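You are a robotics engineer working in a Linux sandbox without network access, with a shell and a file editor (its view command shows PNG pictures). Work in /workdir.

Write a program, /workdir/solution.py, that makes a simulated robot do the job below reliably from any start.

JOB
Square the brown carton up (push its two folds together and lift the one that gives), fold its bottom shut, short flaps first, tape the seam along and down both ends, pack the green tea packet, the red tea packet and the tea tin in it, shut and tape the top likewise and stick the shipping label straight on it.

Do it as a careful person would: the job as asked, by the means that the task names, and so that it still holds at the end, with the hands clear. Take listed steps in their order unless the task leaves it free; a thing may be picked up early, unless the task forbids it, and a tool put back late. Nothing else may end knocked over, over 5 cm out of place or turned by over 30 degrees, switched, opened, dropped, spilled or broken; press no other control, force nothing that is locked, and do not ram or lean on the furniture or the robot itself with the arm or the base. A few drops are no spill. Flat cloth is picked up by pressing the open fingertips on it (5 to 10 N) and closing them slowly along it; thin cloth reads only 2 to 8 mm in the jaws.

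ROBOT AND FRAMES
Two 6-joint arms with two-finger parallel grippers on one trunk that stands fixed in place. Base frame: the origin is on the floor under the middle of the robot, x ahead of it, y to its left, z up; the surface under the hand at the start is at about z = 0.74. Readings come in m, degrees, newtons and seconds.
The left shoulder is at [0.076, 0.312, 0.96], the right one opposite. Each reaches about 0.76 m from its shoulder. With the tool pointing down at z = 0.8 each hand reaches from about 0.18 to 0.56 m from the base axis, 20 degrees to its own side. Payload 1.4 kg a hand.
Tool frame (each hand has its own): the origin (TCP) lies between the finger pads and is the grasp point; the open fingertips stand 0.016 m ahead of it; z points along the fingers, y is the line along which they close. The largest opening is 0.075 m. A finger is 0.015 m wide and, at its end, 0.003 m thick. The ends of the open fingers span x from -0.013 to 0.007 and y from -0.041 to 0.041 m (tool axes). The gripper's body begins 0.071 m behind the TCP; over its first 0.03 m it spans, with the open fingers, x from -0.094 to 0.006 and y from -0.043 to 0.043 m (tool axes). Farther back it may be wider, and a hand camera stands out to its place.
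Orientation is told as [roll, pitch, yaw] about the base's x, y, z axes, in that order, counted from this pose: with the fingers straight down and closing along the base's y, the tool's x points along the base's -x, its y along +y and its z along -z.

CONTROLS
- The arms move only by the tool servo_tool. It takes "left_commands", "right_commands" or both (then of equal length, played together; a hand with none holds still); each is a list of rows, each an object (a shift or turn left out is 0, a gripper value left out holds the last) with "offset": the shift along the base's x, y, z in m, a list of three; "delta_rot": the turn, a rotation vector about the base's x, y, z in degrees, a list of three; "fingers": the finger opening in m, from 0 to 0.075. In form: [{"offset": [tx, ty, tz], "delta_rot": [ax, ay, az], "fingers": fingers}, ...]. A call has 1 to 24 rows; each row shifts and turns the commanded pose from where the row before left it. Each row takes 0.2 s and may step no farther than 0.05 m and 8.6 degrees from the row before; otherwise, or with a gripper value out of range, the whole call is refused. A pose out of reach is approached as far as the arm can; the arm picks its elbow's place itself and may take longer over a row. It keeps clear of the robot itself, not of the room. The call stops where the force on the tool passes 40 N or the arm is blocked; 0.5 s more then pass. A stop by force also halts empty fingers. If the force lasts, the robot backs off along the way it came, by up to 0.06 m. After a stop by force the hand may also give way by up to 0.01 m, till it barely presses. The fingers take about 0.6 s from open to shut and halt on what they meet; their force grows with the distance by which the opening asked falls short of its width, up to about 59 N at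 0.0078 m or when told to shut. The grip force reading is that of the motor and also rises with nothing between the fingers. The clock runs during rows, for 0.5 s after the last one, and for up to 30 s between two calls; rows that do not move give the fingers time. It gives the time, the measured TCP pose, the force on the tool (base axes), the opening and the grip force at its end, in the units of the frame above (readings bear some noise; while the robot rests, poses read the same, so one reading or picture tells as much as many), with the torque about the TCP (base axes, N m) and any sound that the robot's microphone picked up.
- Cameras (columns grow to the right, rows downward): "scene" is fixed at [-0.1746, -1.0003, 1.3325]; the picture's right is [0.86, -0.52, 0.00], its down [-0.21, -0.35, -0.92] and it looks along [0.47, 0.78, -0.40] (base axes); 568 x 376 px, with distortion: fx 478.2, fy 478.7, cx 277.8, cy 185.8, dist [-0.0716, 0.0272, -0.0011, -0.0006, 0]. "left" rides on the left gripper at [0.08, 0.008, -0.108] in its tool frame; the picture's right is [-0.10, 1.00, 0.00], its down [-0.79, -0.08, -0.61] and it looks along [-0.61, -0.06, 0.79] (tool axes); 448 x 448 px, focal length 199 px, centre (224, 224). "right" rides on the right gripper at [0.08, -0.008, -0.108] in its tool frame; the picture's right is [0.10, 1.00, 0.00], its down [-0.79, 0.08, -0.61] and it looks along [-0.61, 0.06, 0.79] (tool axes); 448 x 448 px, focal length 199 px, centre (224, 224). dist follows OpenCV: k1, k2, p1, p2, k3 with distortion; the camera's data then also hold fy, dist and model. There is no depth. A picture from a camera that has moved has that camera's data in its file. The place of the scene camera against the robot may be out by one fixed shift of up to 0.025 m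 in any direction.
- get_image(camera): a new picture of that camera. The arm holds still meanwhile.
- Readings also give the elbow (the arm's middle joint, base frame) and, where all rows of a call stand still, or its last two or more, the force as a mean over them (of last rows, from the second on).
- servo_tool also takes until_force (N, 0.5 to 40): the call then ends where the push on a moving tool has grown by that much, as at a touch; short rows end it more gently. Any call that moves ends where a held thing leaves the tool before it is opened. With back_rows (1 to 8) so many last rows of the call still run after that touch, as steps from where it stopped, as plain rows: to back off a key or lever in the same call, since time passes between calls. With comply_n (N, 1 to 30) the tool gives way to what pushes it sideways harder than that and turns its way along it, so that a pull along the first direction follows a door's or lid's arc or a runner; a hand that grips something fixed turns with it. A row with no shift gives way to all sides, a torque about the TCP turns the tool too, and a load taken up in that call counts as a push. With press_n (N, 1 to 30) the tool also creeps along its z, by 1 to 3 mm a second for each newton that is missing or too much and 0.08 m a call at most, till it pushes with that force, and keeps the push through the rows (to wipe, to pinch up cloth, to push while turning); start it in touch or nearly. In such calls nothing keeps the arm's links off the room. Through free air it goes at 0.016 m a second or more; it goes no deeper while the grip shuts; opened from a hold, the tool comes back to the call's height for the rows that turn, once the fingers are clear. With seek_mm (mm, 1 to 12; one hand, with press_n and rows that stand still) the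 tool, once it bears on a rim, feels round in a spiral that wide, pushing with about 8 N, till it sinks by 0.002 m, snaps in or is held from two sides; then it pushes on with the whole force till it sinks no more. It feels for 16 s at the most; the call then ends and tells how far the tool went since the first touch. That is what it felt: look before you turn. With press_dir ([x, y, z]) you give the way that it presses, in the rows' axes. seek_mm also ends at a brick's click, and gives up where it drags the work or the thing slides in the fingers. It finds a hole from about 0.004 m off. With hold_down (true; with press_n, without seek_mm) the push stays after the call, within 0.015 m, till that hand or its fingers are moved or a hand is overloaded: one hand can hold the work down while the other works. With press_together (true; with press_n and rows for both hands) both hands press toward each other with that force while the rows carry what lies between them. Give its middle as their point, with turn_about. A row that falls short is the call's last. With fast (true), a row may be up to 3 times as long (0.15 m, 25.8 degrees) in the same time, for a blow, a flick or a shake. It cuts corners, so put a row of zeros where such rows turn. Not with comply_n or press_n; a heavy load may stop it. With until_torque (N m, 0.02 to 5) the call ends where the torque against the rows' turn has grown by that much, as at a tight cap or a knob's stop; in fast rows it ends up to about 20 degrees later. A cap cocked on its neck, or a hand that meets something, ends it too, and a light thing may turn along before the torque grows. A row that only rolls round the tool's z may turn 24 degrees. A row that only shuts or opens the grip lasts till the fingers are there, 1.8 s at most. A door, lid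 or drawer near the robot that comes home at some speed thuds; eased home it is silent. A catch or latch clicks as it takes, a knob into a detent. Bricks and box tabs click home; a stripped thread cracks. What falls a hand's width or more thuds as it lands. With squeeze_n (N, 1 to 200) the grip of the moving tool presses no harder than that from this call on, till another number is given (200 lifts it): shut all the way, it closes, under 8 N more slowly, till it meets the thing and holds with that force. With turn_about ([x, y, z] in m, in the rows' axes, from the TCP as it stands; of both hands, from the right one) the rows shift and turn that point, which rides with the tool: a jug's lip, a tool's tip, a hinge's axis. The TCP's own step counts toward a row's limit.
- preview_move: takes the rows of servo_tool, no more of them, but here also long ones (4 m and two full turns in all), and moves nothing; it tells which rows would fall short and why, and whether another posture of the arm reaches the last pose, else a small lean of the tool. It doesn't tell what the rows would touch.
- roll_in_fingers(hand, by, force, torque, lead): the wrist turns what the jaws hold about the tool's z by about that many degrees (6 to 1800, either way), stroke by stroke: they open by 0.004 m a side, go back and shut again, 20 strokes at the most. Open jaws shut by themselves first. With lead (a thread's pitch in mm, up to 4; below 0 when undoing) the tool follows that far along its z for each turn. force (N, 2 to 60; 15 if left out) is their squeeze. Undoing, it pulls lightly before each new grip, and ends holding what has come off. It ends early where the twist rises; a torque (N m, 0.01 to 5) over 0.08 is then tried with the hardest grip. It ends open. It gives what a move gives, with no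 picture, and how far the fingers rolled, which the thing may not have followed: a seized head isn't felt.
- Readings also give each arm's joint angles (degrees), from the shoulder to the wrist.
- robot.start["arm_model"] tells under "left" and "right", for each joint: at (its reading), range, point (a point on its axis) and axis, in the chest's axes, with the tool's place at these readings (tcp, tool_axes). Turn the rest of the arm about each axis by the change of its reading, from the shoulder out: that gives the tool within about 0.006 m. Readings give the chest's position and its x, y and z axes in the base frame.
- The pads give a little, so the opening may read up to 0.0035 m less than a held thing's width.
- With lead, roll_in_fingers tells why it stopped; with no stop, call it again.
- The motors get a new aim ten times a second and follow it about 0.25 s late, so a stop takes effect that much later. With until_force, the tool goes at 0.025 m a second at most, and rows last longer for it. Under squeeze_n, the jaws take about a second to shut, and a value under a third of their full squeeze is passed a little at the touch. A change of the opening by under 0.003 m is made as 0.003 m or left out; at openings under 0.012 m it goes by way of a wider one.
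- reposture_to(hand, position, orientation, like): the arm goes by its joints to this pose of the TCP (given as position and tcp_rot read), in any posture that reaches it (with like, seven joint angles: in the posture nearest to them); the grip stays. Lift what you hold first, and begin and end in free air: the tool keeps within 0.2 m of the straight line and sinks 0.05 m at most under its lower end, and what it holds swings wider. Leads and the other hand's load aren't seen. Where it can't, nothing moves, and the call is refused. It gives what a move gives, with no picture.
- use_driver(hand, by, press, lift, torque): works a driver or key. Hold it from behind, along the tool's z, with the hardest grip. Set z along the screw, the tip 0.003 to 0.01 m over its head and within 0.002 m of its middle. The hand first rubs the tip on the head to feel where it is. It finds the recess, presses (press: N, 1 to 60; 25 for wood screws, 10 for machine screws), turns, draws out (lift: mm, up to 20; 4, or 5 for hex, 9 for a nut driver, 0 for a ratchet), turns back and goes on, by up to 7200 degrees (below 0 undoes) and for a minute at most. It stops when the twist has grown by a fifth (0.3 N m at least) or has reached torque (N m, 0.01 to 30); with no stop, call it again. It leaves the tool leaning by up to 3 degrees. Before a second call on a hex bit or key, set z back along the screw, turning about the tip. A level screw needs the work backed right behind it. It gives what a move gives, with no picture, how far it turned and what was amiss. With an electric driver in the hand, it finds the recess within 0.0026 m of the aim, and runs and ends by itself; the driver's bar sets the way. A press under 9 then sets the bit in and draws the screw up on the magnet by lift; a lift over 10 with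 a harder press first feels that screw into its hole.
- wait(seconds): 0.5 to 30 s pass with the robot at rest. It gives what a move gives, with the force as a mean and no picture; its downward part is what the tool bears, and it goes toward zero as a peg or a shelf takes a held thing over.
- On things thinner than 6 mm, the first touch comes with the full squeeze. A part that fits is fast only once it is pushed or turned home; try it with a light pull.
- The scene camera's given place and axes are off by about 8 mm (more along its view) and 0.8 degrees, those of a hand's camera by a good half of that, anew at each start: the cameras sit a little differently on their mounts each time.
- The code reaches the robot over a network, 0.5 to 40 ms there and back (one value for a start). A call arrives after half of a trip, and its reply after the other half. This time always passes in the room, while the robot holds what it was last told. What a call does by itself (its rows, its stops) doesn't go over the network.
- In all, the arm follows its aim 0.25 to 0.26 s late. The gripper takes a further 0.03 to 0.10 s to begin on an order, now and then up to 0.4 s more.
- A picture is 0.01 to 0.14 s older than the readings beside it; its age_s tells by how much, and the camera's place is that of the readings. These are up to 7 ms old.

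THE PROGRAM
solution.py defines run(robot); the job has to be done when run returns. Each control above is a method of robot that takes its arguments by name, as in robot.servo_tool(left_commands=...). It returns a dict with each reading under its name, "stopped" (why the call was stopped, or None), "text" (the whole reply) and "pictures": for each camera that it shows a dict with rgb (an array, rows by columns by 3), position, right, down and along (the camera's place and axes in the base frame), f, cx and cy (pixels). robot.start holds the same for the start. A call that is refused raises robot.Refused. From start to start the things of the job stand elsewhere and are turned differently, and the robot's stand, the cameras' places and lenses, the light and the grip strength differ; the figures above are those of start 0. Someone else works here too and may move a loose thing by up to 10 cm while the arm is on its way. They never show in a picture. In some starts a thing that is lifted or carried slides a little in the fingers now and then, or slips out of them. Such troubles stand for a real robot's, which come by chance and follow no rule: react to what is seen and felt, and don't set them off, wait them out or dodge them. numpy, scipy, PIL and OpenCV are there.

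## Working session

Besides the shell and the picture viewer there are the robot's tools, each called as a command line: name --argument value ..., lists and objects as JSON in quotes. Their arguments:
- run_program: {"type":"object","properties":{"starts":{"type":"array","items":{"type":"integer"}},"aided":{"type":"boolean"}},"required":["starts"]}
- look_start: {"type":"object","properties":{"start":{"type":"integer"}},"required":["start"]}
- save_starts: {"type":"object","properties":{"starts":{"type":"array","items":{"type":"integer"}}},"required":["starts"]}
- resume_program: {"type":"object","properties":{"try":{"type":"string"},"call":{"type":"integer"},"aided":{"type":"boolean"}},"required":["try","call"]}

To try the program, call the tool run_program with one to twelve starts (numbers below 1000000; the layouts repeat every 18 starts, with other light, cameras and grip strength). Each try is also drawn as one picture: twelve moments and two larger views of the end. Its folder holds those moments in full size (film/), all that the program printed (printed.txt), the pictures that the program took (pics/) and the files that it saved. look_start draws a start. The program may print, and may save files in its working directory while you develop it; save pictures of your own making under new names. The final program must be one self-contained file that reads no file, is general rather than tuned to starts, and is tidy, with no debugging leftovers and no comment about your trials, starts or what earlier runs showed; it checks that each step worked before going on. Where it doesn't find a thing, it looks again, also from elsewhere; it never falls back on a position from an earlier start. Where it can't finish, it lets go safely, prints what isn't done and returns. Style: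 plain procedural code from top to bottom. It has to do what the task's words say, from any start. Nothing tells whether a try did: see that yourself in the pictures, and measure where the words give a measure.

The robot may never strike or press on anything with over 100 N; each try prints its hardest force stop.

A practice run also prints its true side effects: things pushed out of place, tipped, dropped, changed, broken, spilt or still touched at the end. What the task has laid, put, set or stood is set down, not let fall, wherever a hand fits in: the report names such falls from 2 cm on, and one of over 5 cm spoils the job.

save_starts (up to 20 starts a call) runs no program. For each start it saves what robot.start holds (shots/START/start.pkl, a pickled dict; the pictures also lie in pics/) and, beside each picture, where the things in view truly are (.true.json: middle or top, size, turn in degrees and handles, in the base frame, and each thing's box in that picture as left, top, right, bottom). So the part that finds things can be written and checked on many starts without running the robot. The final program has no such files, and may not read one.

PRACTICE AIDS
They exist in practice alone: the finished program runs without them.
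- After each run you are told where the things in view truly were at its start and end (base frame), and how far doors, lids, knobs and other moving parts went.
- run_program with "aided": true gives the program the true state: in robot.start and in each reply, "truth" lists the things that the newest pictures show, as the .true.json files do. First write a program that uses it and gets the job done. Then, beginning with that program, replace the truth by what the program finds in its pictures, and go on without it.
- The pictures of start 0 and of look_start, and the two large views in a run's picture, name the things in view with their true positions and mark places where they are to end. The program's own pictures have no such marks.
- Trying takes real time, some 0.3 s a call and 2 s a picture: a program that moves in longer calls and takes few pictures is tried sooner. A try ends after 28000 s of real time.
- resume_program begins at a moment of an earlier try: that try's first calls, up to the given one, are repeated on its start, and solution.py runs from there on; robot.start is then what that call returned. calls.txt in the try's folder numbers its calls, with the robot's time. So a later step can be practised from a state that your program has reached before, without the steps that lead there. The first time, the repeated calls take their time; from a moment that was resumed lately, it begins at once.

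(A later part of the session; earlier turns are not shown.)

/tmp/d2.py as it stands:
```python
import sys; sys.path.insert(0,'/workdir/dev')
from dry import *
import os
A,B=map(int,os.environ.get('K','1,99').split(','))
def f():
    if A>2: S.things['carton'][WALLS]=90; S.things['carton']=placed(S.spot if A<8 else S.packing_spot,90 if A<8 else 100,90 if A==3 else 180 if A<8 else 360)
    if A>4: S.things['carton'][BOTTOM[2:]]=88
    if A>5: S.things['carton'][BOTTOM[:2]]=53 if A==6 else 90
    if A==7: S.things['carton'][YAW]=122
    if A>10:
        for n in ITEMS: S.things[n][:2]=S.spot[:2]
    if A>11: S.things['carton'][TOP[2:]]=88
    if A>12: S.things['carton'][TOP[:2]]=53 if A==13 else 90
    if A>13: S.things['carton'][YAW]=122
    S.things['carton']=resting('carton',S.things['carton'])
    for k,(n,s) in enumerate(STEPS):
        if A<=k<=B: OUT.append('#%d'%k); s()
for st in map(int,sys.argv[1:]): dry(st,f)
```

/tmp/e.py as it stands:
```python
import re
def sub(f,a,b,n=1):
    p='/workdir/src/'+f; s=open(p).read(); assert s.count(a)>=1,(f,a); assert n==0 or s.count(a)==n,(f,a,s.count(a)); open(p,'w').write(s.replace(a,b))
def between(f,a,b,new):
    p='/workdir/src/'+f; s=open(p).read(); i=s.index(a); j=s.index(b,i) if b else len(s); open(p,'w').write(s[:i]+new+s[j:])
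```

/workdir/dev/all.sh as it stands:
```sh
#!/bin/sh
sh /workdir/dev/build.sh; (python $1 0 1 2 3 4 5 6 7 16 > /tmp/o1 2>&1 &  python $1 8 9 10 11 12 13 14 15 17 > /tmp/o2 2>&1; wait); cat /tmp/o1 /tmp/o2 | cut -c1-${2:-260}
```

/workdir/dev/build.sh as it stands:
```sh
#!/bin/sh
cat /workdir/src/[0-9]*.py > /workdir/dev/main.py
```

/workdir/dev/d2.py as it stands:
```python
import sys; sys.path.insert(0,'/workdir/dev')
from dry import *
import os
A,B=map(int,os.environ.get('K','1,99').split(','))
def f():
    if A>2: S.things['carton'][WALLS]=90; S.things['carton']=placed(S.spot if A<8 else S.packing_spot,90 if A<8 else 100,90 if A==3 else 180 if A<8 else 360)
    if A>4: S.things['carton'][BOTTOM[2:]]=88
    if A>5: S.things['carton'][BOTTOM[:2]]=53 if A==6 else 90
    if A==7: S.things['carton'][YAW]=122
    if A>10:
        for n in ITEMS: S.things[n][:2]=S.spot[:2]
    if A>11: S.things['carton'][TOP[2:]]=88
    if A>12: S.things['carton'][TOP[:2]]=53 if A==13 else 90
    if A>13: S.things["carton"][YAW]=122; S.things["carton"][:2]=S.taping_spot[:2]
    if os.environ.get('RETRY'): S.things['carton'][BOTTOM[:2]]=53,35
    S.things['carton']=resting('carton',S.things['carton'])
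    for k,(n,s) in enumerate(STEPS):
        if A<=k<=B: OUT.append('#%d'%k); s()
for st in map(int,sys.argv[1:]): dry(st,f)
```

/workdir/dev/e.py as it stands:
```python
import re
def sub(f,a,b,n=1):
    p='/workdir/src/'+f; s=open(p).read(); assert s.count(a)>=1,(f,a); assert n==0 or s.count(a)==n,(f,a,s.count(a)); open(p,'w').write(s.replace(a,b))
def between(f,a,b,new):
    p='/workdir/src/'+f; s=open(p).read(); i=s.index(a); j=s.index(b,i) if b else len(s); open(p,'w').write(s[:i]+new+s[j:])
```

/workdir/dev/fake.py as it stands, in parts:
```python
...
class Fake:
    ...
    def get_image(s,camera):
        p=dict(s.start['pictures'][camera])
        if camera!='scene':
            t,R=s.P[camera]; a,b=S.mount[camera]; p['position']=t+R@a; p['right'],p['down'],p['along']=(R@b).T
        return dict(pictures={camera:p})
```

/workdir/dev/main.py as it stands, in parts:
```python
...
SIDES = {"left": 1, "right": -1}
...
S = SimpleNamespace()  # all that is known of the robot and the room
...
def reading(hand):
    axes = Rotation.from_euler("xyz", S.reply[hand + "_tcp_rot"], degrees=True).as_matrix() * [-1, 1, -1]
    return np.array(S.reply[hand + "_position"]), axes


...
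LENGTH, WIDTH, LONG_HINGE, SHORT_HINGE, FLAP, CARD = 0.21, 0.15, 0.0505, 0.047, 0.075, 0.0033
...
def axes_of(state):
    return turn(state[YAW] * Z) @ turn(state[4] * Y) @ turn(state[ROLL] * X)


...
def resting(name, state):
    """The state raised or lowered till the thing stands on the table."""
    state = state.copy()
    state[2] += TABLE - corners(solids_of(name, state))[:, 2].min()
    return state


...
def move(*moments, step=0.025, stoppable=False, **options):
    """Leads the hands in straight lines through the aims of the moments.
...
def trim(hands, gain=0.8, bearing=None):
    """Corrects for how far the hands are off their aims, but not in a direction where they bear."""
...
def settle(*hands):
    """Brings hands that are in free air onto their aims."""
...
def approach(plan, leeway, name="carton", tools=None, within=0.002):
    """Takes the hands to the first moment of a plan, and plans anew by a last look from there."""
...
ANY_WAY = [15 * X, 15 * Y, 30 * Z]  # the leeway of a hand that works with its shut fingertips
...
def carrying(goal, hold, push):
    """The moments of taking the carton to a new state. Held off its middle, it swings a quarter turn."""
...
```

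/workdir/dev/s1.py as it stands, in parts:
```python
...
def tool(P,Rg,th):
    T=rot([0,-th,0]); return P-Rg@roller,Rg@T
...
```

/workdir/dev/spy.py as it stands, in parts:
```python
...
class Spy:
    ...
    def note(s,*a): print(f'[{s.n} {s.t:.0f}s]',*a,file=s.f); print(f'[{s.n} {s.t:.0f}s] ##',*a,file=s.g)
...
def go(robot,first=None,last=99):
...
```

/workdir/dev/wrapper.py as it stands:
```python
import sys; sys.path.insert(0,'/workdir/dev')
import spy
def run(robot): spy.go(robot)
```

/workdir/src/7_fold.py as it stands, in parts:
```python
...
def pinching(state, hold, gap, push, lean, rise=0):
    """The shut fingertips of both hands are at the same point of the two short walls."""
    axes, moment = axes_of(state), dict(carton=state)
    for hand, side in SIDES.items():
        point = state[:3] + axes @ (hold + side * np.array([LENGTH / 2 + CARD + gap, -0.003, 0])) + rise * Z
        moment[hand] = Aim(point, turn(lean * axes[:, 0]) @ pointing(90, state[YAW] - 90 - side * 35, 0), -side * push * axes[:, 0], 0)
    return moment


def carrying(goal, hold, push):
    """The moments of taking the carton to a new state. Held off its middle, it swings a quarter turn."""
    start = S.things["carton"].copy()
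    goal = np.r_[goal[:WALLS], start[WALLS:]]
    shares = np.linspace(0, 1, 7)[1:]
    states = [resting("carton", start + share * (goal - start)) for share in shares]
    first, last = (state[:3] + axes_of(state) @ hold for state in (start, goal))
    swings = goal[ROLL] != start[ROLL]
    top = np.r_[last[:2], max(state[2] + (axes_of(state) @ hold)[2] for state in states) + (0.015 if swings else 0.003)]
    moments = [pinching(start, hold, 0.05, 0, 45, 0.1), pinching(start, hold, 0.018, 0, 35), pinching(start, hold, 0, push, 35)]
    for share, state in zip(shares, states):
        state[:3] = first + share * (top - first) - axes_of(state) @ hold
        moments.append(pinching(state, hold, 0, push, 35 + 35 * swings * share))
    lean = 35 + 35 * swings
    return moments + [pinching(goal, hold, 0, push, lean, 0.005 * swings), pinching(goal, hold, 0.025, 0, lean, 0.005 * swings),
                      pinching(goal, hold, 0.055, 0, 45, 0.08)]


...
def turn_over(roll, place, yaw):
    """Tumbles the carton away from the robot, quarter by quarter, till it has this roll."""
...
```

```bash
cd /workdir && ls runs/064_start38/state_*; cat > solution.py <<'EOF'
import sys; sys.path.insert(0,'/workdir/dev')
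import spy, main as M
from main import *
def carry(goal, hold, push):
    _, beside, pinch, *way, down, loose, away = approach(lambda: carrying(goal, hold, push), dict.fromkeys(SIDES, ANY_WAY))
    move(beside); settle(*SIDES); move(pinch, step=0.008)
    for h in SIDES: S.robot.note(h, (S.tool[h][1]).round(2).tolist(), reading(h)[1].T.round(2).tolist())
    S.robot.get_image(camera='scene'); S.robot.get_image(camera='left'); S.robot.get_image(camera='right')
    for m in way:
        move(m, step=0.01); S.robot.get_image(camera='scene')
    raise SystemError
M.carry=carry
def run(robot):
    try: spy.go(robot,last=3)
    except SystemError: pass
EOF
```

```text
runs/064_start38/state_109.8_44_1.pkl
runs/064_start38/state_193.2_131_2.pkl
runs/064_start38/state_303.5_171_3.pkl
runs/064_start38/state_423.4_259_4.pkl
runs/064_start38/state_470.8_287_5.pkl
```

resume_program --try "064_start38" --call 171 --aided true

```text
start 38: the program ran to its end; ended at 326 s after 28 calls; force stops 0; side effects: order carton right is still touched; order carton left is still touched; picture: runs/069_start38/film.png
truly, at the start (base frame, m): brown carton middle [0.4, -0.09, 0.742], turned -75.0 degrees; tea packet middle [0.346, 0.246, 0.768], turned -90.0 degrees; brown carton inside top [0.357, -0.102, 0.818], turned -75.0 degrees; tea packet middle [0.346, 0.084, 0.768], turned -90.0 degrees; tea tin middle [0.346, 0.165, 0.768], turned -90.0 degrees; shipping label middle [0.516, 0.165, 0.823], turned -90.0 degrees; brown carton left bottom flap middle [0.311, -0.084, 0.748], turned to 0.0 degrees (shut 90.0, open 0.0); brown carton front bottom flap middle [0.315, -0.114, 0.742], turned to 0.0 degrees (shut 90.0, open 0.0); brown carton left wall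 middle [0.392, -0.061, 0.748], turned to 2.0 degrees (shut 90.0, open 0.0); brown carton back bottom flap middle [0.354, -0.258, 0.751], turned to 0.0 degrees (shut 90.0, open 0.0); brown carton left top flap middle [0.474, -0.039, 0.748], turned to 0.0 degrees (shut 90.0, open 0.0); brown carton front top flap middle [0.486, -0.067, 0.742], turned to 0.0 degrees (shut 90.0, open 0.0); parts board middle [0.446, 0.165, 0.744], turned -90.0 degrees; brown carton back wall middle [0.44, -0.235, 0.751], turned to 178.0 degrees (shut 90.0, open 0.0); tea towel middle [0.429, 0.396, 0.768], its own corners [[0.437, 0.495, 0.749], [0.537, 0.452, 0.745], [0.493, 0.396, 0.775], [0.313, 0.404, 0.745]], 17% lying open; brown carton right bottom flap middle [0.366, -0.286, 0.744], turned to -0.0 degrees (shut 90.0, open 0.0)
truly, at the end (base frame, m): brown carton middle [0.343, -0.097, 0.876], turned -85.0 degrees; tea packet middle [0.346, 0.246, 0.768], turned -90.0 degrees; tea packet middle [0.345, 0.09, 0.768], turned -86.0 degrees; tea tin middle [0.346, 0.165, 0.768], turned -90.0 degrees; brown carton left bottom flap middle [0.392, 0.011, 0.973], turned to -0.0 degrees (shut 90.0, open 0.0); brown carton right bottom flap middle [0.409, -0.202, 0.979], turned to 0.0 degrees (shut 90.0, open 0.0); brown carton right wall middle [0.427, -0.203, 0.896], turned to 85.3 degrees (shut 90.0, open 0.0); brown carton left wall middle [0.41, 0.01, 0.89], turned to 85.3 degrees (shut 90.0, open 0.0); brown carton right top flap middle [0.445, -0.203, 0.813], turned to 0.0 degrees (shut 90.0, open 0.0); brown carton back bottom flap middle [0.474, -0.095, 0.996], turned to 0.0 degrees (shut 90.0, open 0.0); brown carton left top flap middle [0.428, 0.009, 0.807], turned to -0.0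 degrees (shut 90.0, open 0.0); brown carton front bottom flap middle [0.324, -0.096, 0.963], turned to 0.2 degrees (shut 90.0, open 0.0); brown carton back wall middle [0.493, -0.095, 0.909], turned to 94.7 degrees (shut 90.0, open 0.0); brown carton back top flap middle [0.512, -0.096, 0.822], turned to 0.0 degrees (shut 90.0, open 0.0); brown carton front top flap middle [0.362, -0.098, 0.79], turned to 0.5 degrees (shut 90.0, open 0.0); parts board middle [0.446, 0.165, 0.744], turned -90.0 degrees
truly, parts that move: brown carton left bottom flap turns from 90 (shut) to 0 (open) degrees: 0 at the start, 0 to 0 on the way, -0 at the end; brown carton front bottom flap turns from 90 (shut) to 0 (open) degrees: 0 at the start, 0 to 0.2 on the way, 0.2 at the end; brown carton left wall turns from 90 (shut) to 0 (open) degrees: 2 at the start, 2 to 135.1 on the way, 85.3 at the end; brown carton back bottom flap turns from 90 (shut) to 0 (open) degrees: 0 at the start, 0 to 0 on the way, 0 at the end; brown carton left top flap turns from 90 (shut) to 0 (open) degrees: 0 at the start, 0 to 0 on the way, -0 at the end; brown carton front top flap turns from 90 (shut) to 0 (open) degrees: 0 at the start, 0 to 0.5 on the way, 0.5 at the end; brown carton back wall turns from 90 (shut) to 0 (open) degrees: 178 at the start, 45 to 178 on the way, 94.7 at the end; brown carton right bottom flap turns from 90 (shut) to 0 (open) degrees: -0 at the start, -0 to -0 on the way, 0 at the end
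```

```bash
cd /workdir; tail -24 runs/069_start38/log.txt | grep -v " pic " | cut -c1-215 | sed 's/\[[-0-9nan ]*|[-0-9nan ]*\]//; s/ g0//g'; ls runs/069_start38/pics/*.png | tail -9 | sed 's/.*\///' | tr '\n' ' '; cat dev/mont.py | head -30
```

```text
[194 324s] <lambda>/turn_over/move l e=[-2 -3  2]/1 F=[ 0  4 -3] r e=[2 1 4]/1 F=[-3 -5  0] (441 -121 873) r117 p3 y95.3 w85.7 
[196 325s] <lambda>/turn_over/move l e=[-2 -4  3]/1 F=[-3  5 -3] r e=[ 1 -1  3]/1 F=[-4 -3  0] (437 -109 884) r130 p2 y94.9 w85.4 
[198 326s] <lambda>/turn_over/move l e=[ 0 -4  4]/1 F=[-5  6 -2] r e=[4 0 3]/1 F=[-4 -4 -2] (419 -96 893) r168 p2 y94.7 w85.3 
[199 326s] ## Traceback (most recent call last):
  File "/workdir/dev/spy.py", line 114, in go
    try: ok=do(name,step)
            ~~^^^^^^^^^^^
  File "/workdir/dev/main.py", line 2082, in do
    step()
    ~~~~^^
  File "/workdir/dev/main.py", line 2064, in <lambda>
    ("turn its bottom up", lambda: turn_over(180, S.spot, 90)),
                                   ~~~~~~~~~^^^^^^^^^^^^^^^^^
  File "/workdir/dev/main.py", line 1465, in turn_over
    carry(placed(place, yaw, state[ROLL] + 90), hold @ axes_of(state), 5)
    ~~~~~^^^^^^^^^^^^^^^^^^^^^^^^^^^^^^^^^^^^^^^^^^^^^^^^^^^^^^^^^^^^^^^^
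  File "solution.py", line 11, in carry
    raise SystemError
SystemError

214_scene.png 215_left.png 216_right.png 218_scene.png 220_scene.png 222_scene.png 224_scene.png 226_scene.png 228_scene.png import sys,cv2,glob,numpy as np,os
# mont.py run pattern [cols] [scale] [x0 y0 x1 y1] ; pattern may be comma list of indexes
run=sorted(glob.glob(f'/workdir/runs/{sys.argv[1]}*'))[-1]
fs=[]
for pat in sys.argv[2].split(','):
    fs+=sorted(glob.glob(f'{run}/{pat}' if '/' in pat or pat.endswith('g') else f'{run}/pics/{pat}*.png'))
cols=int(sys.argv[3]) if len(sys.argv)>3 else 3
sc=float(sys.argv[4]) if len(sys.argv)>4 else 1
ims=[]
for f in fs:
    im=cv2.imread(f)
    if len(sys.argv)>5:
        x0,y0,x1,y1=map(int,sys.argv[5:9]); im=im[y0:y1,x0:x1]
    im=cv2.resize(im,None,fx=sc,fy=sc,interpolation=cv2.INTER_CUBIC if sc>1 else cv2.INTER_AREA)
    cv2.putText(im,os.path.basename(f)[:-4],(3,14),0,0.5,(0,255,255),1)
    ims.append(im)
H=max(i.shape[0] for i in ims);W=max(i.shape[1] for i in ims)
rows=(len(ims)+cols-1)//cols
M=np.zeros((rows*H,cols*W,3),np.uint8)
for k,i in enumerate(ims): M[k//cols*H:k//cols*H+i.shape[0],k%cols*W:k%cols*W+i.shape[1]]=i
cv2.imwrite('/workdir/pics/a.png',M); print(len(ims),M.shape)
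```

```bash
cd /workdir && grep -v " pic " runs/069_start38/log.txt | sed -n 8,20p | cut -c1-260 | sed 's/\[[-0-9nan ]*|[-0-9nan ]*\]//; s/ g0//g; s/<lambda>.turn_over.//'; python dev/mont.py 069_start38 '214,215,216,222,226,228' 3 0.9
```

```text
[180 314s] ##   look carton 0.5 slr 0.47 (434 -182 818) r90 p0 y93.7 w93.7  TRUE (432 -177 818) r90 p0 y94.5 w93.1 [nan 0 -0 0|nan 0 -0 0] cpu1
[181 316s] move l e=[-1  3 -4]/1 F=[0 0 2] r e=[-2  1 -1]/1 F=[ 0 -1  2] (432 -177 818) r90 p0 y94.5 w93.1 
[182 317s] settle/move l e=[1 0 1]/1 F=[-2  1  1] r e=[1 1 0]/1 F=[ 1 -1  0] (432 -177 818) r90 p0 y94.5 w93.1 
[183 318s] settle/move l e=[0 0 1]/0 F=[ 0 -1  1] r e=[0 1 0]/0 F=[ 1  0 -2] (432 -177 818) r90 p0 y94.5 w93.1 
[184 319s] move l e=[ 1 -8 11]/2 F=[-4 10  5] r e=[ 3 -3  1]/1 F=[ 3 -9 -4] (435 -179 819) r90 p-0 y95.2 w90.6 
[184 319s] ## left [[1.0, 0.0, 0.0], [0.0, 1.0, 0.0], [0.0, 0.0, 1.0]] [[-0.58, 0.01, -0.81], [0.43, 0.86, -0.3], [0.69, -0.52, -0.5]]
[184 319s] ## right [[1.0, 0.0, 0.0], [0.0, 1.0, 0.0], [0.0, 0.0, 1.0]] [[-0.54, -0.08, -0.83], [-0.55, 0.79, 0.28], [0.64, 0.61, -0.47]]
[188 320s] move l e=[ 1 -4  4]/1 F=[ 0  5 -3] r e=[3 0 2]/1 F=[-1 -4 -4] (437 -162 831) r94 p2 y95.3 w87.6 
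[190 321s] move l e=[-1 -3  3]/1 F=[ 0  3 -4] r e=[3 1 2]/1 F=[ 0 -4 -3] (439 -147 845) r101 p2 y95.6 w86.4 
[192 323s] move l e=[-1 -2  3]/1 F=[-1  3 -3] r e=[4 2 3]/1 F=[ 0 -5 -3] (441 -133 859) r109 p2 y95.5 w86.1 
[194 324s] move l e=[-2 -3  2]/1 F=[ 0  4 -3] r e=[2 1 4]/1 F=[-3 -5  0] (441 -121 873) r117 p3 y95.3 w85.7 
[196 325s] move l e=[-2 -4  3]/1 F=[-3  5 -3] r e=[ 1 -1  3]/1 F=[-4 -3  0] (437 -109 884) r130 p2 y94.9 w85.4 
[198 326s] move l e=[ 0 -4  4]/1 F=[-5  6 -2] r e=[4 0 3]/1 F=[-4 -4 -2] (419 -96 893) r168 p2 y94.7 w85.3 
6 (806, 1533, 3)
```

View /workdir/pics/a.png

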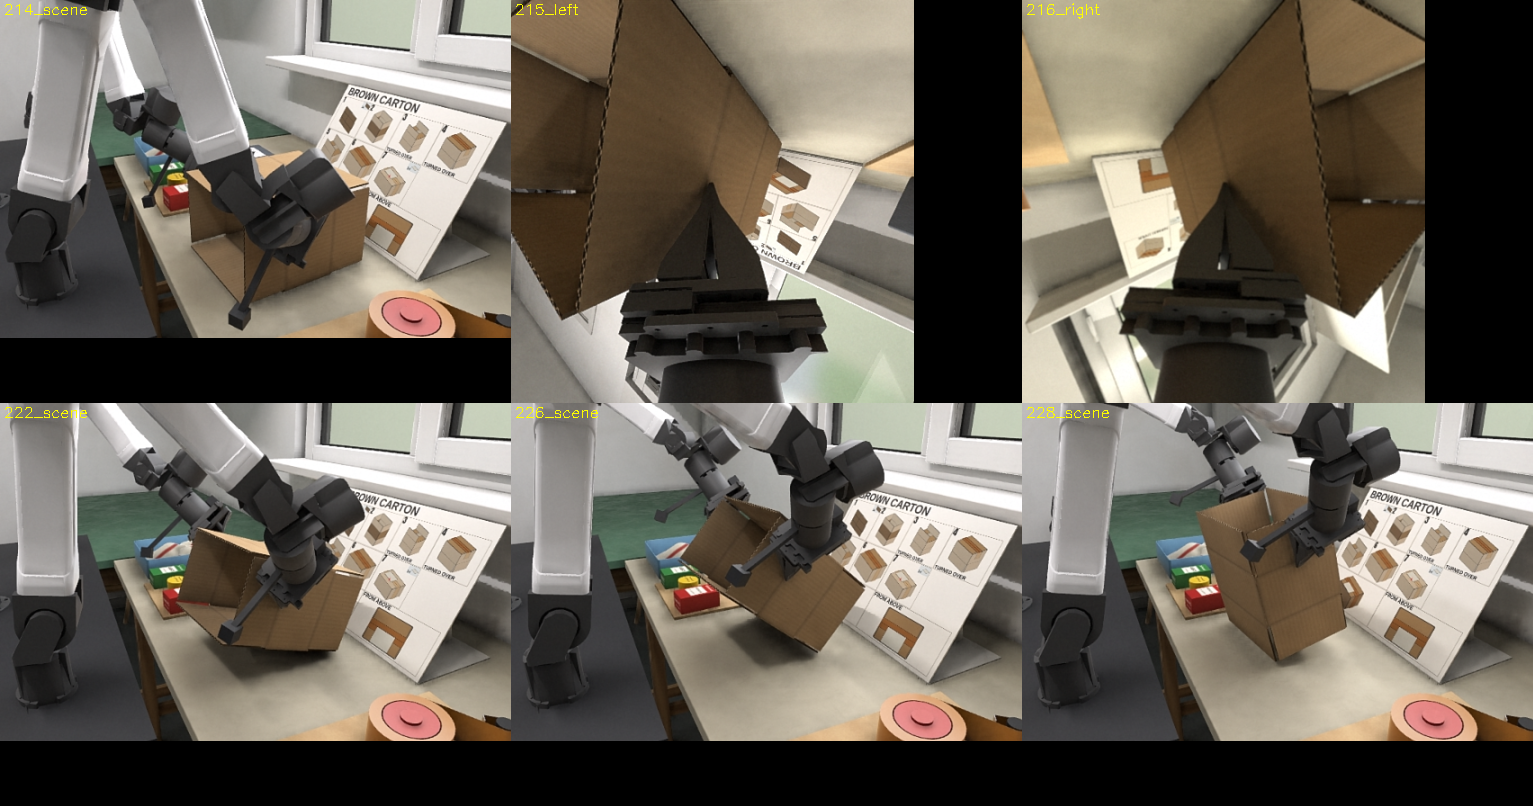

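```bash
cd /workdir && python - <<'EOF'
import sys; sys.path.insert(0,'/workdir/dev')
from e import *
sub('7_fold.py','''    moments = [pinching(start, hold, 0.05, 0, 45, 0.1), pinching(start, hold, 0.018, 0, 35), pinching(start, hold, 0, push, 35)]
''','''    moments = [pinching(start, hold, 0.05, 0, 45, 0.1)] + [pinching(start, hold, *touch, 35) for touch in ((0.018, 0), (0, 0.5), (0, push))]
''')
sub('7_fold.py','LENGTH / 2 + CARD + gap, -0.003, 0]','LENGTH / 2 + CARD / 2 + gap, -0.003, 0]')
sub('7_fold.py','''    _, beside, pinch, *way, down, loose, away = approach(lambda: carrying(goal, hold, push), dict.fromkeys(SIDES, ANY_WAY))
    move(beside)
    settle(*SIDES)
    move(pinch, step=0.008)
    move(*way, step=0.01)
    trim(SIDES, 0.7, axes_of(goal)[:, 0])
''','''    _, beside, touch, pinch, *way, down, loose, away = approach(lambda: carrying(goal, hold, push), dict.fromkeys(SIDES, ANY_WAY))
    move(beside)
    settle(*SIDES)
    for moments in ([touch], [pinch], way[:2], way[2:4], way[4:]):
        move(*moments, step=0.008)
        trim(SIDES, 0.6, axes_of(S.things["carton"])[:, 0])
''')
EOF
sh dev/build.sh; cat > solution.py <<'EOF'
import sys; sys.path.insert(0,'/workdir/dev')
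import spy
def run(robot): spy.go(robot,last=3)
EOF
```

```text
(no output)
```

resume_program --try "064_start38" --call 171 --aided true

```text
start 38: the program ran to its end; ended at 365 s after 54 calls; force stops 0; side effects: none; picture: runs/070_start38/film.png
truly, at the start (base frame, m): brown carton middle [0.4, -0.09, 0.742], turned -75.0 degrees; tea packet middle [0.346, 0.246, 0.768], turned -90.0 degrees; brown carton inside top [0.357, -0.102, 0.818], turned -75.0 degrees; tea packet middle [0.346, 0.084, 0.768], turned -90.0 degrees; tea tin middle [0.346, 0.165, 0.768], turned -90.0 degrees; shipping label middle [0.516, 0.165, 0.823], turned -90.0 degrees; brown carton left bottom flap middle [0.311, -0.084, 0.748], turned to 0.0 degrees (shut 90.0, open 0.0); brown carton front bottom flap middle [0.315, -0.114, 0.742], turned to 0.0 degrees (shut 90.0, open 0.0); brown carton left wall middle [0.392, -0.061, 0.748], turned to 2.0 degrees (shut 90.0, open 0.0); brown carton back bottom flap middle [0.354, -0.258, 0.751], turned to 0.0 degrees (shut 90.0, open 0.0); brown carton left top flap middle [0.474, -0.039, 0.748], turned to 0.0 degrees (shut 90.0, open 0.0); brown carton front top flap middle [0.486, -0.067, 0.742], turned to 0.0 degrees (shut 90.0, open 0.0); parts board middle [0.446, 0.165, 0.744], turned -90.0 degrees; brown carton back wall middle [0.44, -0.235, 0.751], turned to 178.0 degrees (shut 90.0, open 0.0); tea towel middle [0.429, 0.396, 0.768], its own corners [[0.437, 0.495, 0.749], [0.537, 0.452, 0.745], [0.493, 0.396, 0.775], [0.313, 0.404, 0.745]], 17% lying open; brown carton right bottom flap middle [0.366, -0.286, 0.744], turned to -0.0 degrees (shut 90.0, open 0.0)
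truly, at the end (base frame, m): brown carton middle [0.341, -0.093, 0.866], turned -88.0 degrees; tea packet middle [0.346, 0.246, 0.768], turned -90.0 degrees; tea packet middle [0.345, 0.09, 0.768], turned -86.0 degrees; tea tin middle [0.346, 0.165, 0.768], turned -90.0 degrees; shipping label middle [0.516, 0.165, 0.823], turned -90.0 degrees; brown carton left bottom flap middle [0.414, 0.015, 0.951], turned to -0.0 degrees (shut 90.0, open 0.0); brown carton right bottom flap middle [0.421, -0.199, 0.951], turned to 0.0 degrees (shut 90.0, open 0.0); brown carton left wall middle [0.414, 0.015, 0.866], turned to 88.9 degrees (shut 90.0, open 0.0); brown carton right wall middle [0.422, -0.199, 0.866], turned to 88.9 degrees (shut 90.0, open 0.0); brown carton front bottom flap middle [0.341, -0.093, 0.955], turned to 0.2 degrees (shut 90.0, open 0.0); brown carton back bottom flap middle [0.495, -0.091, 0.955], turned to 0.0 degrees (shut 90.0, open 0.0); brown carton left top flap middle [0.414, 0.015, 0.782], turned to -0.0 degrees (shut 90.0, open 0.0); brown carton right top flap middle [0.421, -0.199, 0.782], turned to 0.0 degrees (shut 90.0, open 0.0); brown carton back wall middle [0.495, -0.091, 0.866], turned to 91.1 degrees (shut 90.0, open 0.0); parts board middle [0.446, 0.165, 0.744], turned -90.0 degrees; label feeder middle [0.542, 0.165, 0.785], turned -90.0 degrees
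truly, parts that move: brown carton left bottom flap turns from 90 (shut) to 0 (open) degrees: 0 at the start, 0 to 0 on the way, -0 at the end; brown carton front bottom flap turns from 90 (shut) to 0 (open) degrees: 0 at the start, 0 to 0.2 on the way, 0.2 at the end; brown carton left wall turns from 90 (shut) to 0 (open) degrees: 2 at the start, 2 to 93.1 on the way, 88.9 at the end; brown carton back bottom flap turns from 90 (shut) to 0 (open) degrees: 0 at the start, 0 to 0 on the way, 0 at the end; brown carton left top flap turns from 90 (shut) to 0 (open) degrees: 0 at the start, 0 to 0 on the way, -0 at the end; brown carton front top flap turns from 90 (shut) to 0 (open) degrees: 0 at the start, 0 to 1.5 on the way, 1.5 at the end; brown carton back wall turns from 90 (shut) to 0 (open) degrees: 178 at the start, 86.9 to 178 on the way, 91.1 at the end; brown carton right bottom flap turns from 90 (shut) to 0 (open) degrees: -0 at the start, -0 to -0 on the way, 0 at the end
```

```bash
cd /workdir; grep -v " pic " runs/070_start38/log.txt | sed -n 8,30p | cut -c1-260 | sed 's/\[[-0-9nan ]*|[-0-9nan ]*\]//; s/ g0//g; s/<lambda>.turn_over.//'
```

```text
[180 313s] ##   look carton 0.5 slr 0.47 (434 -182 818) r90 p0 y93.7 w93.6  TRUE (432 -177 818) r90 p0 y94.5 w93.1 [nan 0 -0 0|nan 0 -0 0] cpu1
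[181 316s] carry/move l e=[-2  4 -5]/2 F=[0 0 1] r e=[-6  2 -2]/2 F=[ 0 -1  2] (432 -177 818) r90 p0 y94.5 w93.1 
[182 317s] ambda>/turn_over/carry/settle/move l e=[ 2 -1  3]/1 F=[0 0 1] r e=[2 0 0]/1 F=[ 0 -1  0] (432 -177 818) r90 p0 y94.5 w93.1 
[183 317s] ambda>/turn_over/carry/settle/move l e=[2 0 2]/1 F=[ 0 -1  2] r e=[ 1 -1  1]/1 F=[ 0  1 -2] (432 -177 818) r90 p0 y94.5 w93.1 
[184 318s] ambda>/turn_over/carry/settle/move l e=[-2 -1  0]/0 F=[-1  1 -1] r e=[0 1 0]/0 F=[ 1 -1 -3] (432 -177 818) r90 p0 y94.5 w93.1 
[185 319s] carry/move l e=[ 1 -2  3]/1 F=[-2  4  2] r e=[ 2 -3 -1]/1 F=[ 2 -4 -2] (434 -176 819) r90 p0 y94.8 w92.4 
[186 320s] carry/move l e=[ 0 -4  2]/1 F=[-3  7  2] r e=[ 1 -2  0]/0 F=[ 0 -4  2] (434 -177 819) r90 p0 y94.6 w91.7 
[187 322s] carry/move l e=[-2 -2 -2]/0 F=[-2  4 -4] r e=[ 1 -1  3]/1 F=[-1 -4 -2] (439 -148 847) r102 p2 y94.5 w88.3 
[188 324s] carry/move l e=[-2 -1 -1]/1 F=[-2  5 -3] r e=[0 0 0]/1 F=[-1 -6 -2] (441 -121 873) r120 p1 y93.2 w88.1 
[189 327s] carry/move l e=[ 0 -2  0]/1 F=[-5  5 -2] r e=[ 0 -2  1]/0 F=[-4 -5 -2] (435 -96 897) r148 p1 y91.7 w88.4 
[190 333s] carry/wait (433 -96 896) r149 p2 y91.6 w88.4 
[190 333s] ##   swung (433 -96 896) r149 p2 y91.6 w88.4 
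[191 335s] carry/move l e=[-2 -3  4]/1 F=[0 8 5] r e=[-1 -3  1]/1 F=[-2 -7  5] (430 -96 882) r153 p0 y91.4 w89.4 
[192 336s] carry/move l e=[ 0 -2  0]/1 F=[ 3 -2 -1] r e=[-2 -3 -2]/1 F=[-4  2  0] (537 -93 867) r180 p0 y90.7 w89.0 
[193 337s] carry/move l e=[-1 -2  1]/1 F=[3 1 1] r e=[-4 -2 -3]/1 F=[2 0 1] (537 -93 866) r180 p0 y90.5 w89.0 
[194 338s] look/wait (537 -93 866) r180 p0 y90.5 w89.0 
[197 338s] ##   look carton 0.4 slr 0.48 (541 -100 865) r180 p0 y89.6 w89.1  TRUE (537 -93 866) r180 p-0 y90.5 w89.0 [0 0 -0 0|1 nan -0 0] cpu1
[198 341s] bring/look/wait (537 -93 866) r180 p-0 y90.5 w89.0 
[201 341s] ##   look carton 0.4 slr 0.48 (540 -101 865) r180 p0 y89.6 w89.0  TRUE (537 -93 866) r180 p-0 y90.5 w89.0 [0 0 -0 0|1 nan -0 0] cpu1
[202 344s] bring/carry/approach/travel/follow l e=[-1  0  2]/0 F=[-4  1 -1] (537 -93 866) r180 p-0 y90.5 w89.0 
[203 346s] bring/carry/approach/travel/follow r e=[ 0 -2 -1]/0 F=[-4  0  0] (537 -93 866) r180 p-0 y90.5 w89.0 
[204 346s] ver/bring/carry/approach/look/wait (537 -93 866) r180 p-0 y90.5 w89.0 
[207 346s] ##   look carton 0.5 slr 0.51 (540 -101 865) r180 p0 y89.4 w89.0  TRUE (537 -93 866) r180 p0 y90.5 w89.0 [0 0 -0 0|nan nan -0 0] cpu1
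```

```bash
cd /workdir && python - <<'EOF'
import sys; sys.path.insert(0,'/workdir/dev')
from e import *
between('7_fold.py','def carrying(','def turn_over(','''def carrying(goal, hold, push):
    """The moments of taking the carton to a new state.

    Held off its middle, it swings most of a quarter turn; rolling the hands to and fro then leaves it level."""
    start = S.things["carton"].copy()
    goal = np.r_[goal[:WALLS], start[WALLS:]]
    shares = np.linspace(0, 1, 7)[1:]
    states = [resting("carton", start + share * (goal - start)) for share in shares]
    first, last = (state[:3] + axes_of(state) @ hold for state in (start, goal))
    swings = goal[ROLL] != start[ROLL]
    top = np.r_[last[:2], max(state[2] + (axes_of(state) @ hold)[2] for state in states) + (0.015 if swings else 0.003)]
    moments = [pinching(start, hold, 0.05, 0, 45, 0.1)] + [pinching(start, hold, *touch, 35) for touch in ((0.018, 0), (0, 0.5), (0, push))]
    for share, state in zip(shares, states):
        state[:3] = first + share * (top - first) - axes_of(state) @ hold
        moments.append(pinching(state, hold, 0, push, 35))
    moments += [pinching(states[-1], hold, 0, push, lean) for lean in (80, 60, 65) if swings]
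    lean = 65 if swings else 35
    return moments + [pinching(goal, hold, 0, push, lean, 0.005 * swings), pinching(goal, hold, 0.025, 0, lean, 0.005 * swings),
                      pinching(goal, hold, 0.055, 0, 45, 0.08)]


def carry(goal, hold, push):
    _, beside, touch, pinch, *way, down, loose, away = approach(lambda: carrying(goal, hold, push), dict.fromkeys(SIDES, ANY_WAY))
    move(beside)
    settle(*SIDES)
    for moments in filter(None, ([touch], [pinch], way[:2], way[2:4], way[4:6], way[6:7], way[7:])):
        move(*moments, step=0.008)
        trim(SIDES, 0.6, axes_of(S.things["carton"])[:, 0])
    move(down, step=0.006)
    move(loose, step=0.008)
    move(away)


''')
EOF
K=3,3 sh dev/all.sh dev/d2.py 300 | sh dev/f.sh | grep '#'; K=7,7 sh dev/all.sh dev/d2.py 300 | sh dev/f.sh | grep '#'
```

```text
4 spot [ 480. -297.] #7 carry:c8{9r:carton3(b7)}
```

resume_program --try "064_start38" --call 171 --aided true

```text
start 38: the program ran to its end; ended at 384 s after 59 calls; force stops 0; side effects: none; picture: runs/071_start38/film.png
truly, at the start (base frame, m): brown carton middle [0.4, -0.09, 0.742], turned -75.0 degrees; tea packet middle [0.346, 0.246, 0.768], turned -90.0 degrees; brown carton inside top [0.357, -0.102, 0.818], turned -75.0 degrees; tea packet middle [0.346, 0.084, 0.768], turned -90.0 degrees; tea tin middle [0.346, 0.165, 0.768], turned -90.0 degrees; shipping label middle [0.516, 0.165, 0.823], turned -90.0 degrees; brown carton left bottom flap middle [0.311, -0.084, 0.748], turned to 0.0 degrees (shut 90.0, open 0.0); brown carton front bottom flap middle [0.315, -0.114, 0.742], turned to 0.0 degrees (shut 90.0, open 0.0); brown carton left wall middle [0.392, -0.061, 0.748], turned to 2.0 degrees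 (shut 90.0, open 0.0); brown carton back bottom flap middle [0.354, -0.258, 0.751], turned to 0.0 degrees (shut 90.0, open 0.0); brown carton left top flap middle [0.474, -0.039, 0.748], turned to 0.0 degrees (shut 90.0, open 0.0); brown carton front top flap middle [0.486, -0.067, 0.742], turned to 0.0 degrees (shut 90.0, open 0.0); parts board middle [0.446, 0.165, 0.744], turned -90.0 degrees; brown carton back wall middle [0.44, -0.235, 0.751], turned to 178.0 degrees (shut 90.0, open 0.0); tea towel middle [0.429, 0.396, 0.768], its own corners [[0.437, 0.495, 0.749], [0.537, 0.452, 0.745], [0.493, 0.396, 0.775], [0.313, 0.404, 0.745]], 17% lying open; brown carton right bottom flap middle [0.366, -0.286, 0.744], turned to -0.0 degrees (shut 90.0, open 0.0)
truly, at the end (base frame, m): brown carton middle [0.329, -0.102, 0.866], turned -87.0 degrees; tea packet middle [0.346, 0.246, 0.768], turned -90.0 degrees; brown carton inside top [0.406, -0.098, 0.911], turned -87.0 degrees; tea packet middle [0.345, 0.09, 0.768], turned -86.0 degrees; tea tin middle [0.346, 0.165, 0.768], turned -90.0 degrees; shipping label middle [0.516, 0.165, 0.823], turned -90.0 degrees; brown carton right bottom flap middle [0.411, -0.206, 0.951], turned to 0.4 degrees (shut 90.0, open 0.0); brown carton left bottom flap middle [0.401, 0.007, 0.951], turned to -0.1 degrees (shut 90.0, open 0.0); brown carton front bottom flap middle [0.329, -0.102, 0.955], turned to 0.2 degrees (shut 90.0, open 0.0); brown carton back bottom flap middle [0.483, -0.097, 0.955], turned to 0.0 degrees (shut 90.0, open 0.0); brown carton right wall middle [0.412, -0.206, 0.866], turned to 88.5 degrees (shut 90.0, open 0.0); brown carton left wall middle [0.401, 0.007, 0.866], turned to 88.5 degrees (shut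 90.0, open 0.0); brown carton back wall middle [0.483, -0.097, 0.866], turned to 91.5 degrees (shut 90.0, open 0.0); brown carton right top flap middle [0.411, -0.206, 0.782], turned to 0.0 degrees (shut 90.0, open 0.0); brown carton left top flap middle [0.401, 0.007, 0.782], turned to -0.0 degrees (shut 90.0, open 0.0); brown carton front top flap middle [0.329, -0.102, 0.778], turned to 0.0 degrees (shut 90.0, open 0.0)
truly, parts that move: brown carton left bottom flap turns from 90 (shut) to 0 (open) degrees: 0 at the start, -0.1 to 0.5 on the way, -0.1 at the end; brown carton front bottom flap turns from 90 (shut) to 0 (open) degrees: 0 at the start, 0 to 0.2 on the way, 0.2 at the end; brown carton left wall turns from 90 (shut) to 0 (open) degrees: 2 at the start, 2 to 96.5 on the way, 88.5 at the end; brown carton back bottom flap turns from 90 (shut) to 0 (open) degrees: 0 at the start, 0 to 0 on the way, 0 at the end; brown carton left top flap turns from 90 (shut) to 0 (open) degrees: 0 at the start, 0 to 0 on the way, -0 at the end; brown carton front top flap turns from 90 (shut) to 0 (open) degrees: 0 at the start, -1.3 to 0.1 on the way, 0 at the end; brown carton back wall turns from 90 (shut) to 0 (open) degrees: 178 at the start, 83.5 to 178 on the way, 91.5 at the end; brown carton right bottom flap turns from 90 (shut) to 0 (open) degrees: -0 at the start, -0.5 to 0.4 on the way, 0.4 at the end
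```

```bash
cd /workdir; grep -v " pic " runs/071_start38/log.txt | sed -n 12,26p | cut -c1-260 | sed 's/\[[-0-9nan ]*|[-0-9nan ]*\]//; s/ g0//g; s/<lambda>.turn_over.//'
```

```text
[184 318s] ambda>/turn_over/carry/settle/move l e=[0 0 0]/0 F=[ 1 -1 -1] r e=[0 1 1]/0 F=[ 0  0 -2] (432 -177 818) r90 p0 y94.5 w93.1 
[185 319s] carry/move l e=[ 1 -1  2]/0 F=[-2  3  2] r e=[ 2 -3  0]/1 F=[ 2 -3 -2] (434 -176 819) r90 p-0 y94.4 w92.4 
[186 320s] carry/move l e=[-1 -3  1]/1 F=[-1  5  1] r e=[ 1 -1  0]/1 F=[ 2 -5  1] (434 -176 819) r90 p-0 y94.2 w92.3 
[187 322s] carry/move l e=[-2 -1 -3]/1 F=[ 1  1 -4] r e=[-2  0  0]/1 F=[ 0 -4 -3] (437 -148 845) r102 p1 y93.5 w90.2 
[188 324s] carry/move l e=[-3 -1 -2]/1 F=[ 1  1 -1] r e=[0 0 1]/0 F=[ 3 -6 -3] (440 -119 872) r120 p-0 y93.9 w90.1 
[189 327s] carry/move l e=[ 0 -2 -1]/1 F=[-1  3 -4] r e=[ 1 -1  2]/1 F=[ 0 -5 -4] (432 -94 893) r148 p-2 y89.8 w92.6 
[190 330s] carry/move l e=[ 3 -1  1]/1 F=[-6  6 -2] r e=[ 0 -1  2]/0 F=[-2 -4  0] (401 -95 892) r193 p1 y87.1 w95.6 
[191 333s] carry/move l e=[ 1 -2  1]/1 F=[-4  7 -1] r e=[ 0 -1 -2]/0 F=[-5 -5 -1] (414 -95 888) r174 p-2 y87.7 w95.6 
[192 334s] carry/move l e=[-3 -2  1]/1 F=[-2  6  4] r e=[ 1 -1  2]/0 F=[-1 -4  4] (407 -95 866) r180 p-0 y88.3 w96.5 
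[193 336s] carry/move l e=[ 0  0 -1]/0 F=[ 3  0 -1] r e=[-1 -5 -2]/1 F=[-4  2 -1] (407 -96 866) r180 p-0 y88.3 w96.2 
[194 337s] carry/move l e=[ 0 -2 -1]/0 F=[ 2 -2  1] r e=[-1 -1 -3]/1 F=[3 0 1] (407 -96 866) r180 p-0 y88.3 w96.2 
[195 338s] look/wait (407 -96 866) r180 p-0 y88.3 w96.2 
[198 338s] ##   look carton 0.5 slr 0.47 (410 -102 865) r180 p0 y87.2 w96.7  TRUE (407 -96 866) r180 p-0 y88.3 w96.2 [0 0 -0 0|nan nan -0 0] cpu2
[199 342s] bring/look/wait (407 -96 866) r180 p-0 y88.3 w96.2 
[202 342s] ##   look carton 0.5 slr 0.47 (411 -102 865) r180 p0 y87.3 w96.6  TRUE (407 -96 866) r180 p-0 y88.3 w96.2 [0 0 -0 0|nan nan -0 0] cpu1
```

```bash
cd /workdir && sh dev/build.sh; cp dev/wrapper.py solution.py; cp dev/main.py dev/main_072.py
```

```text
(no output)
```

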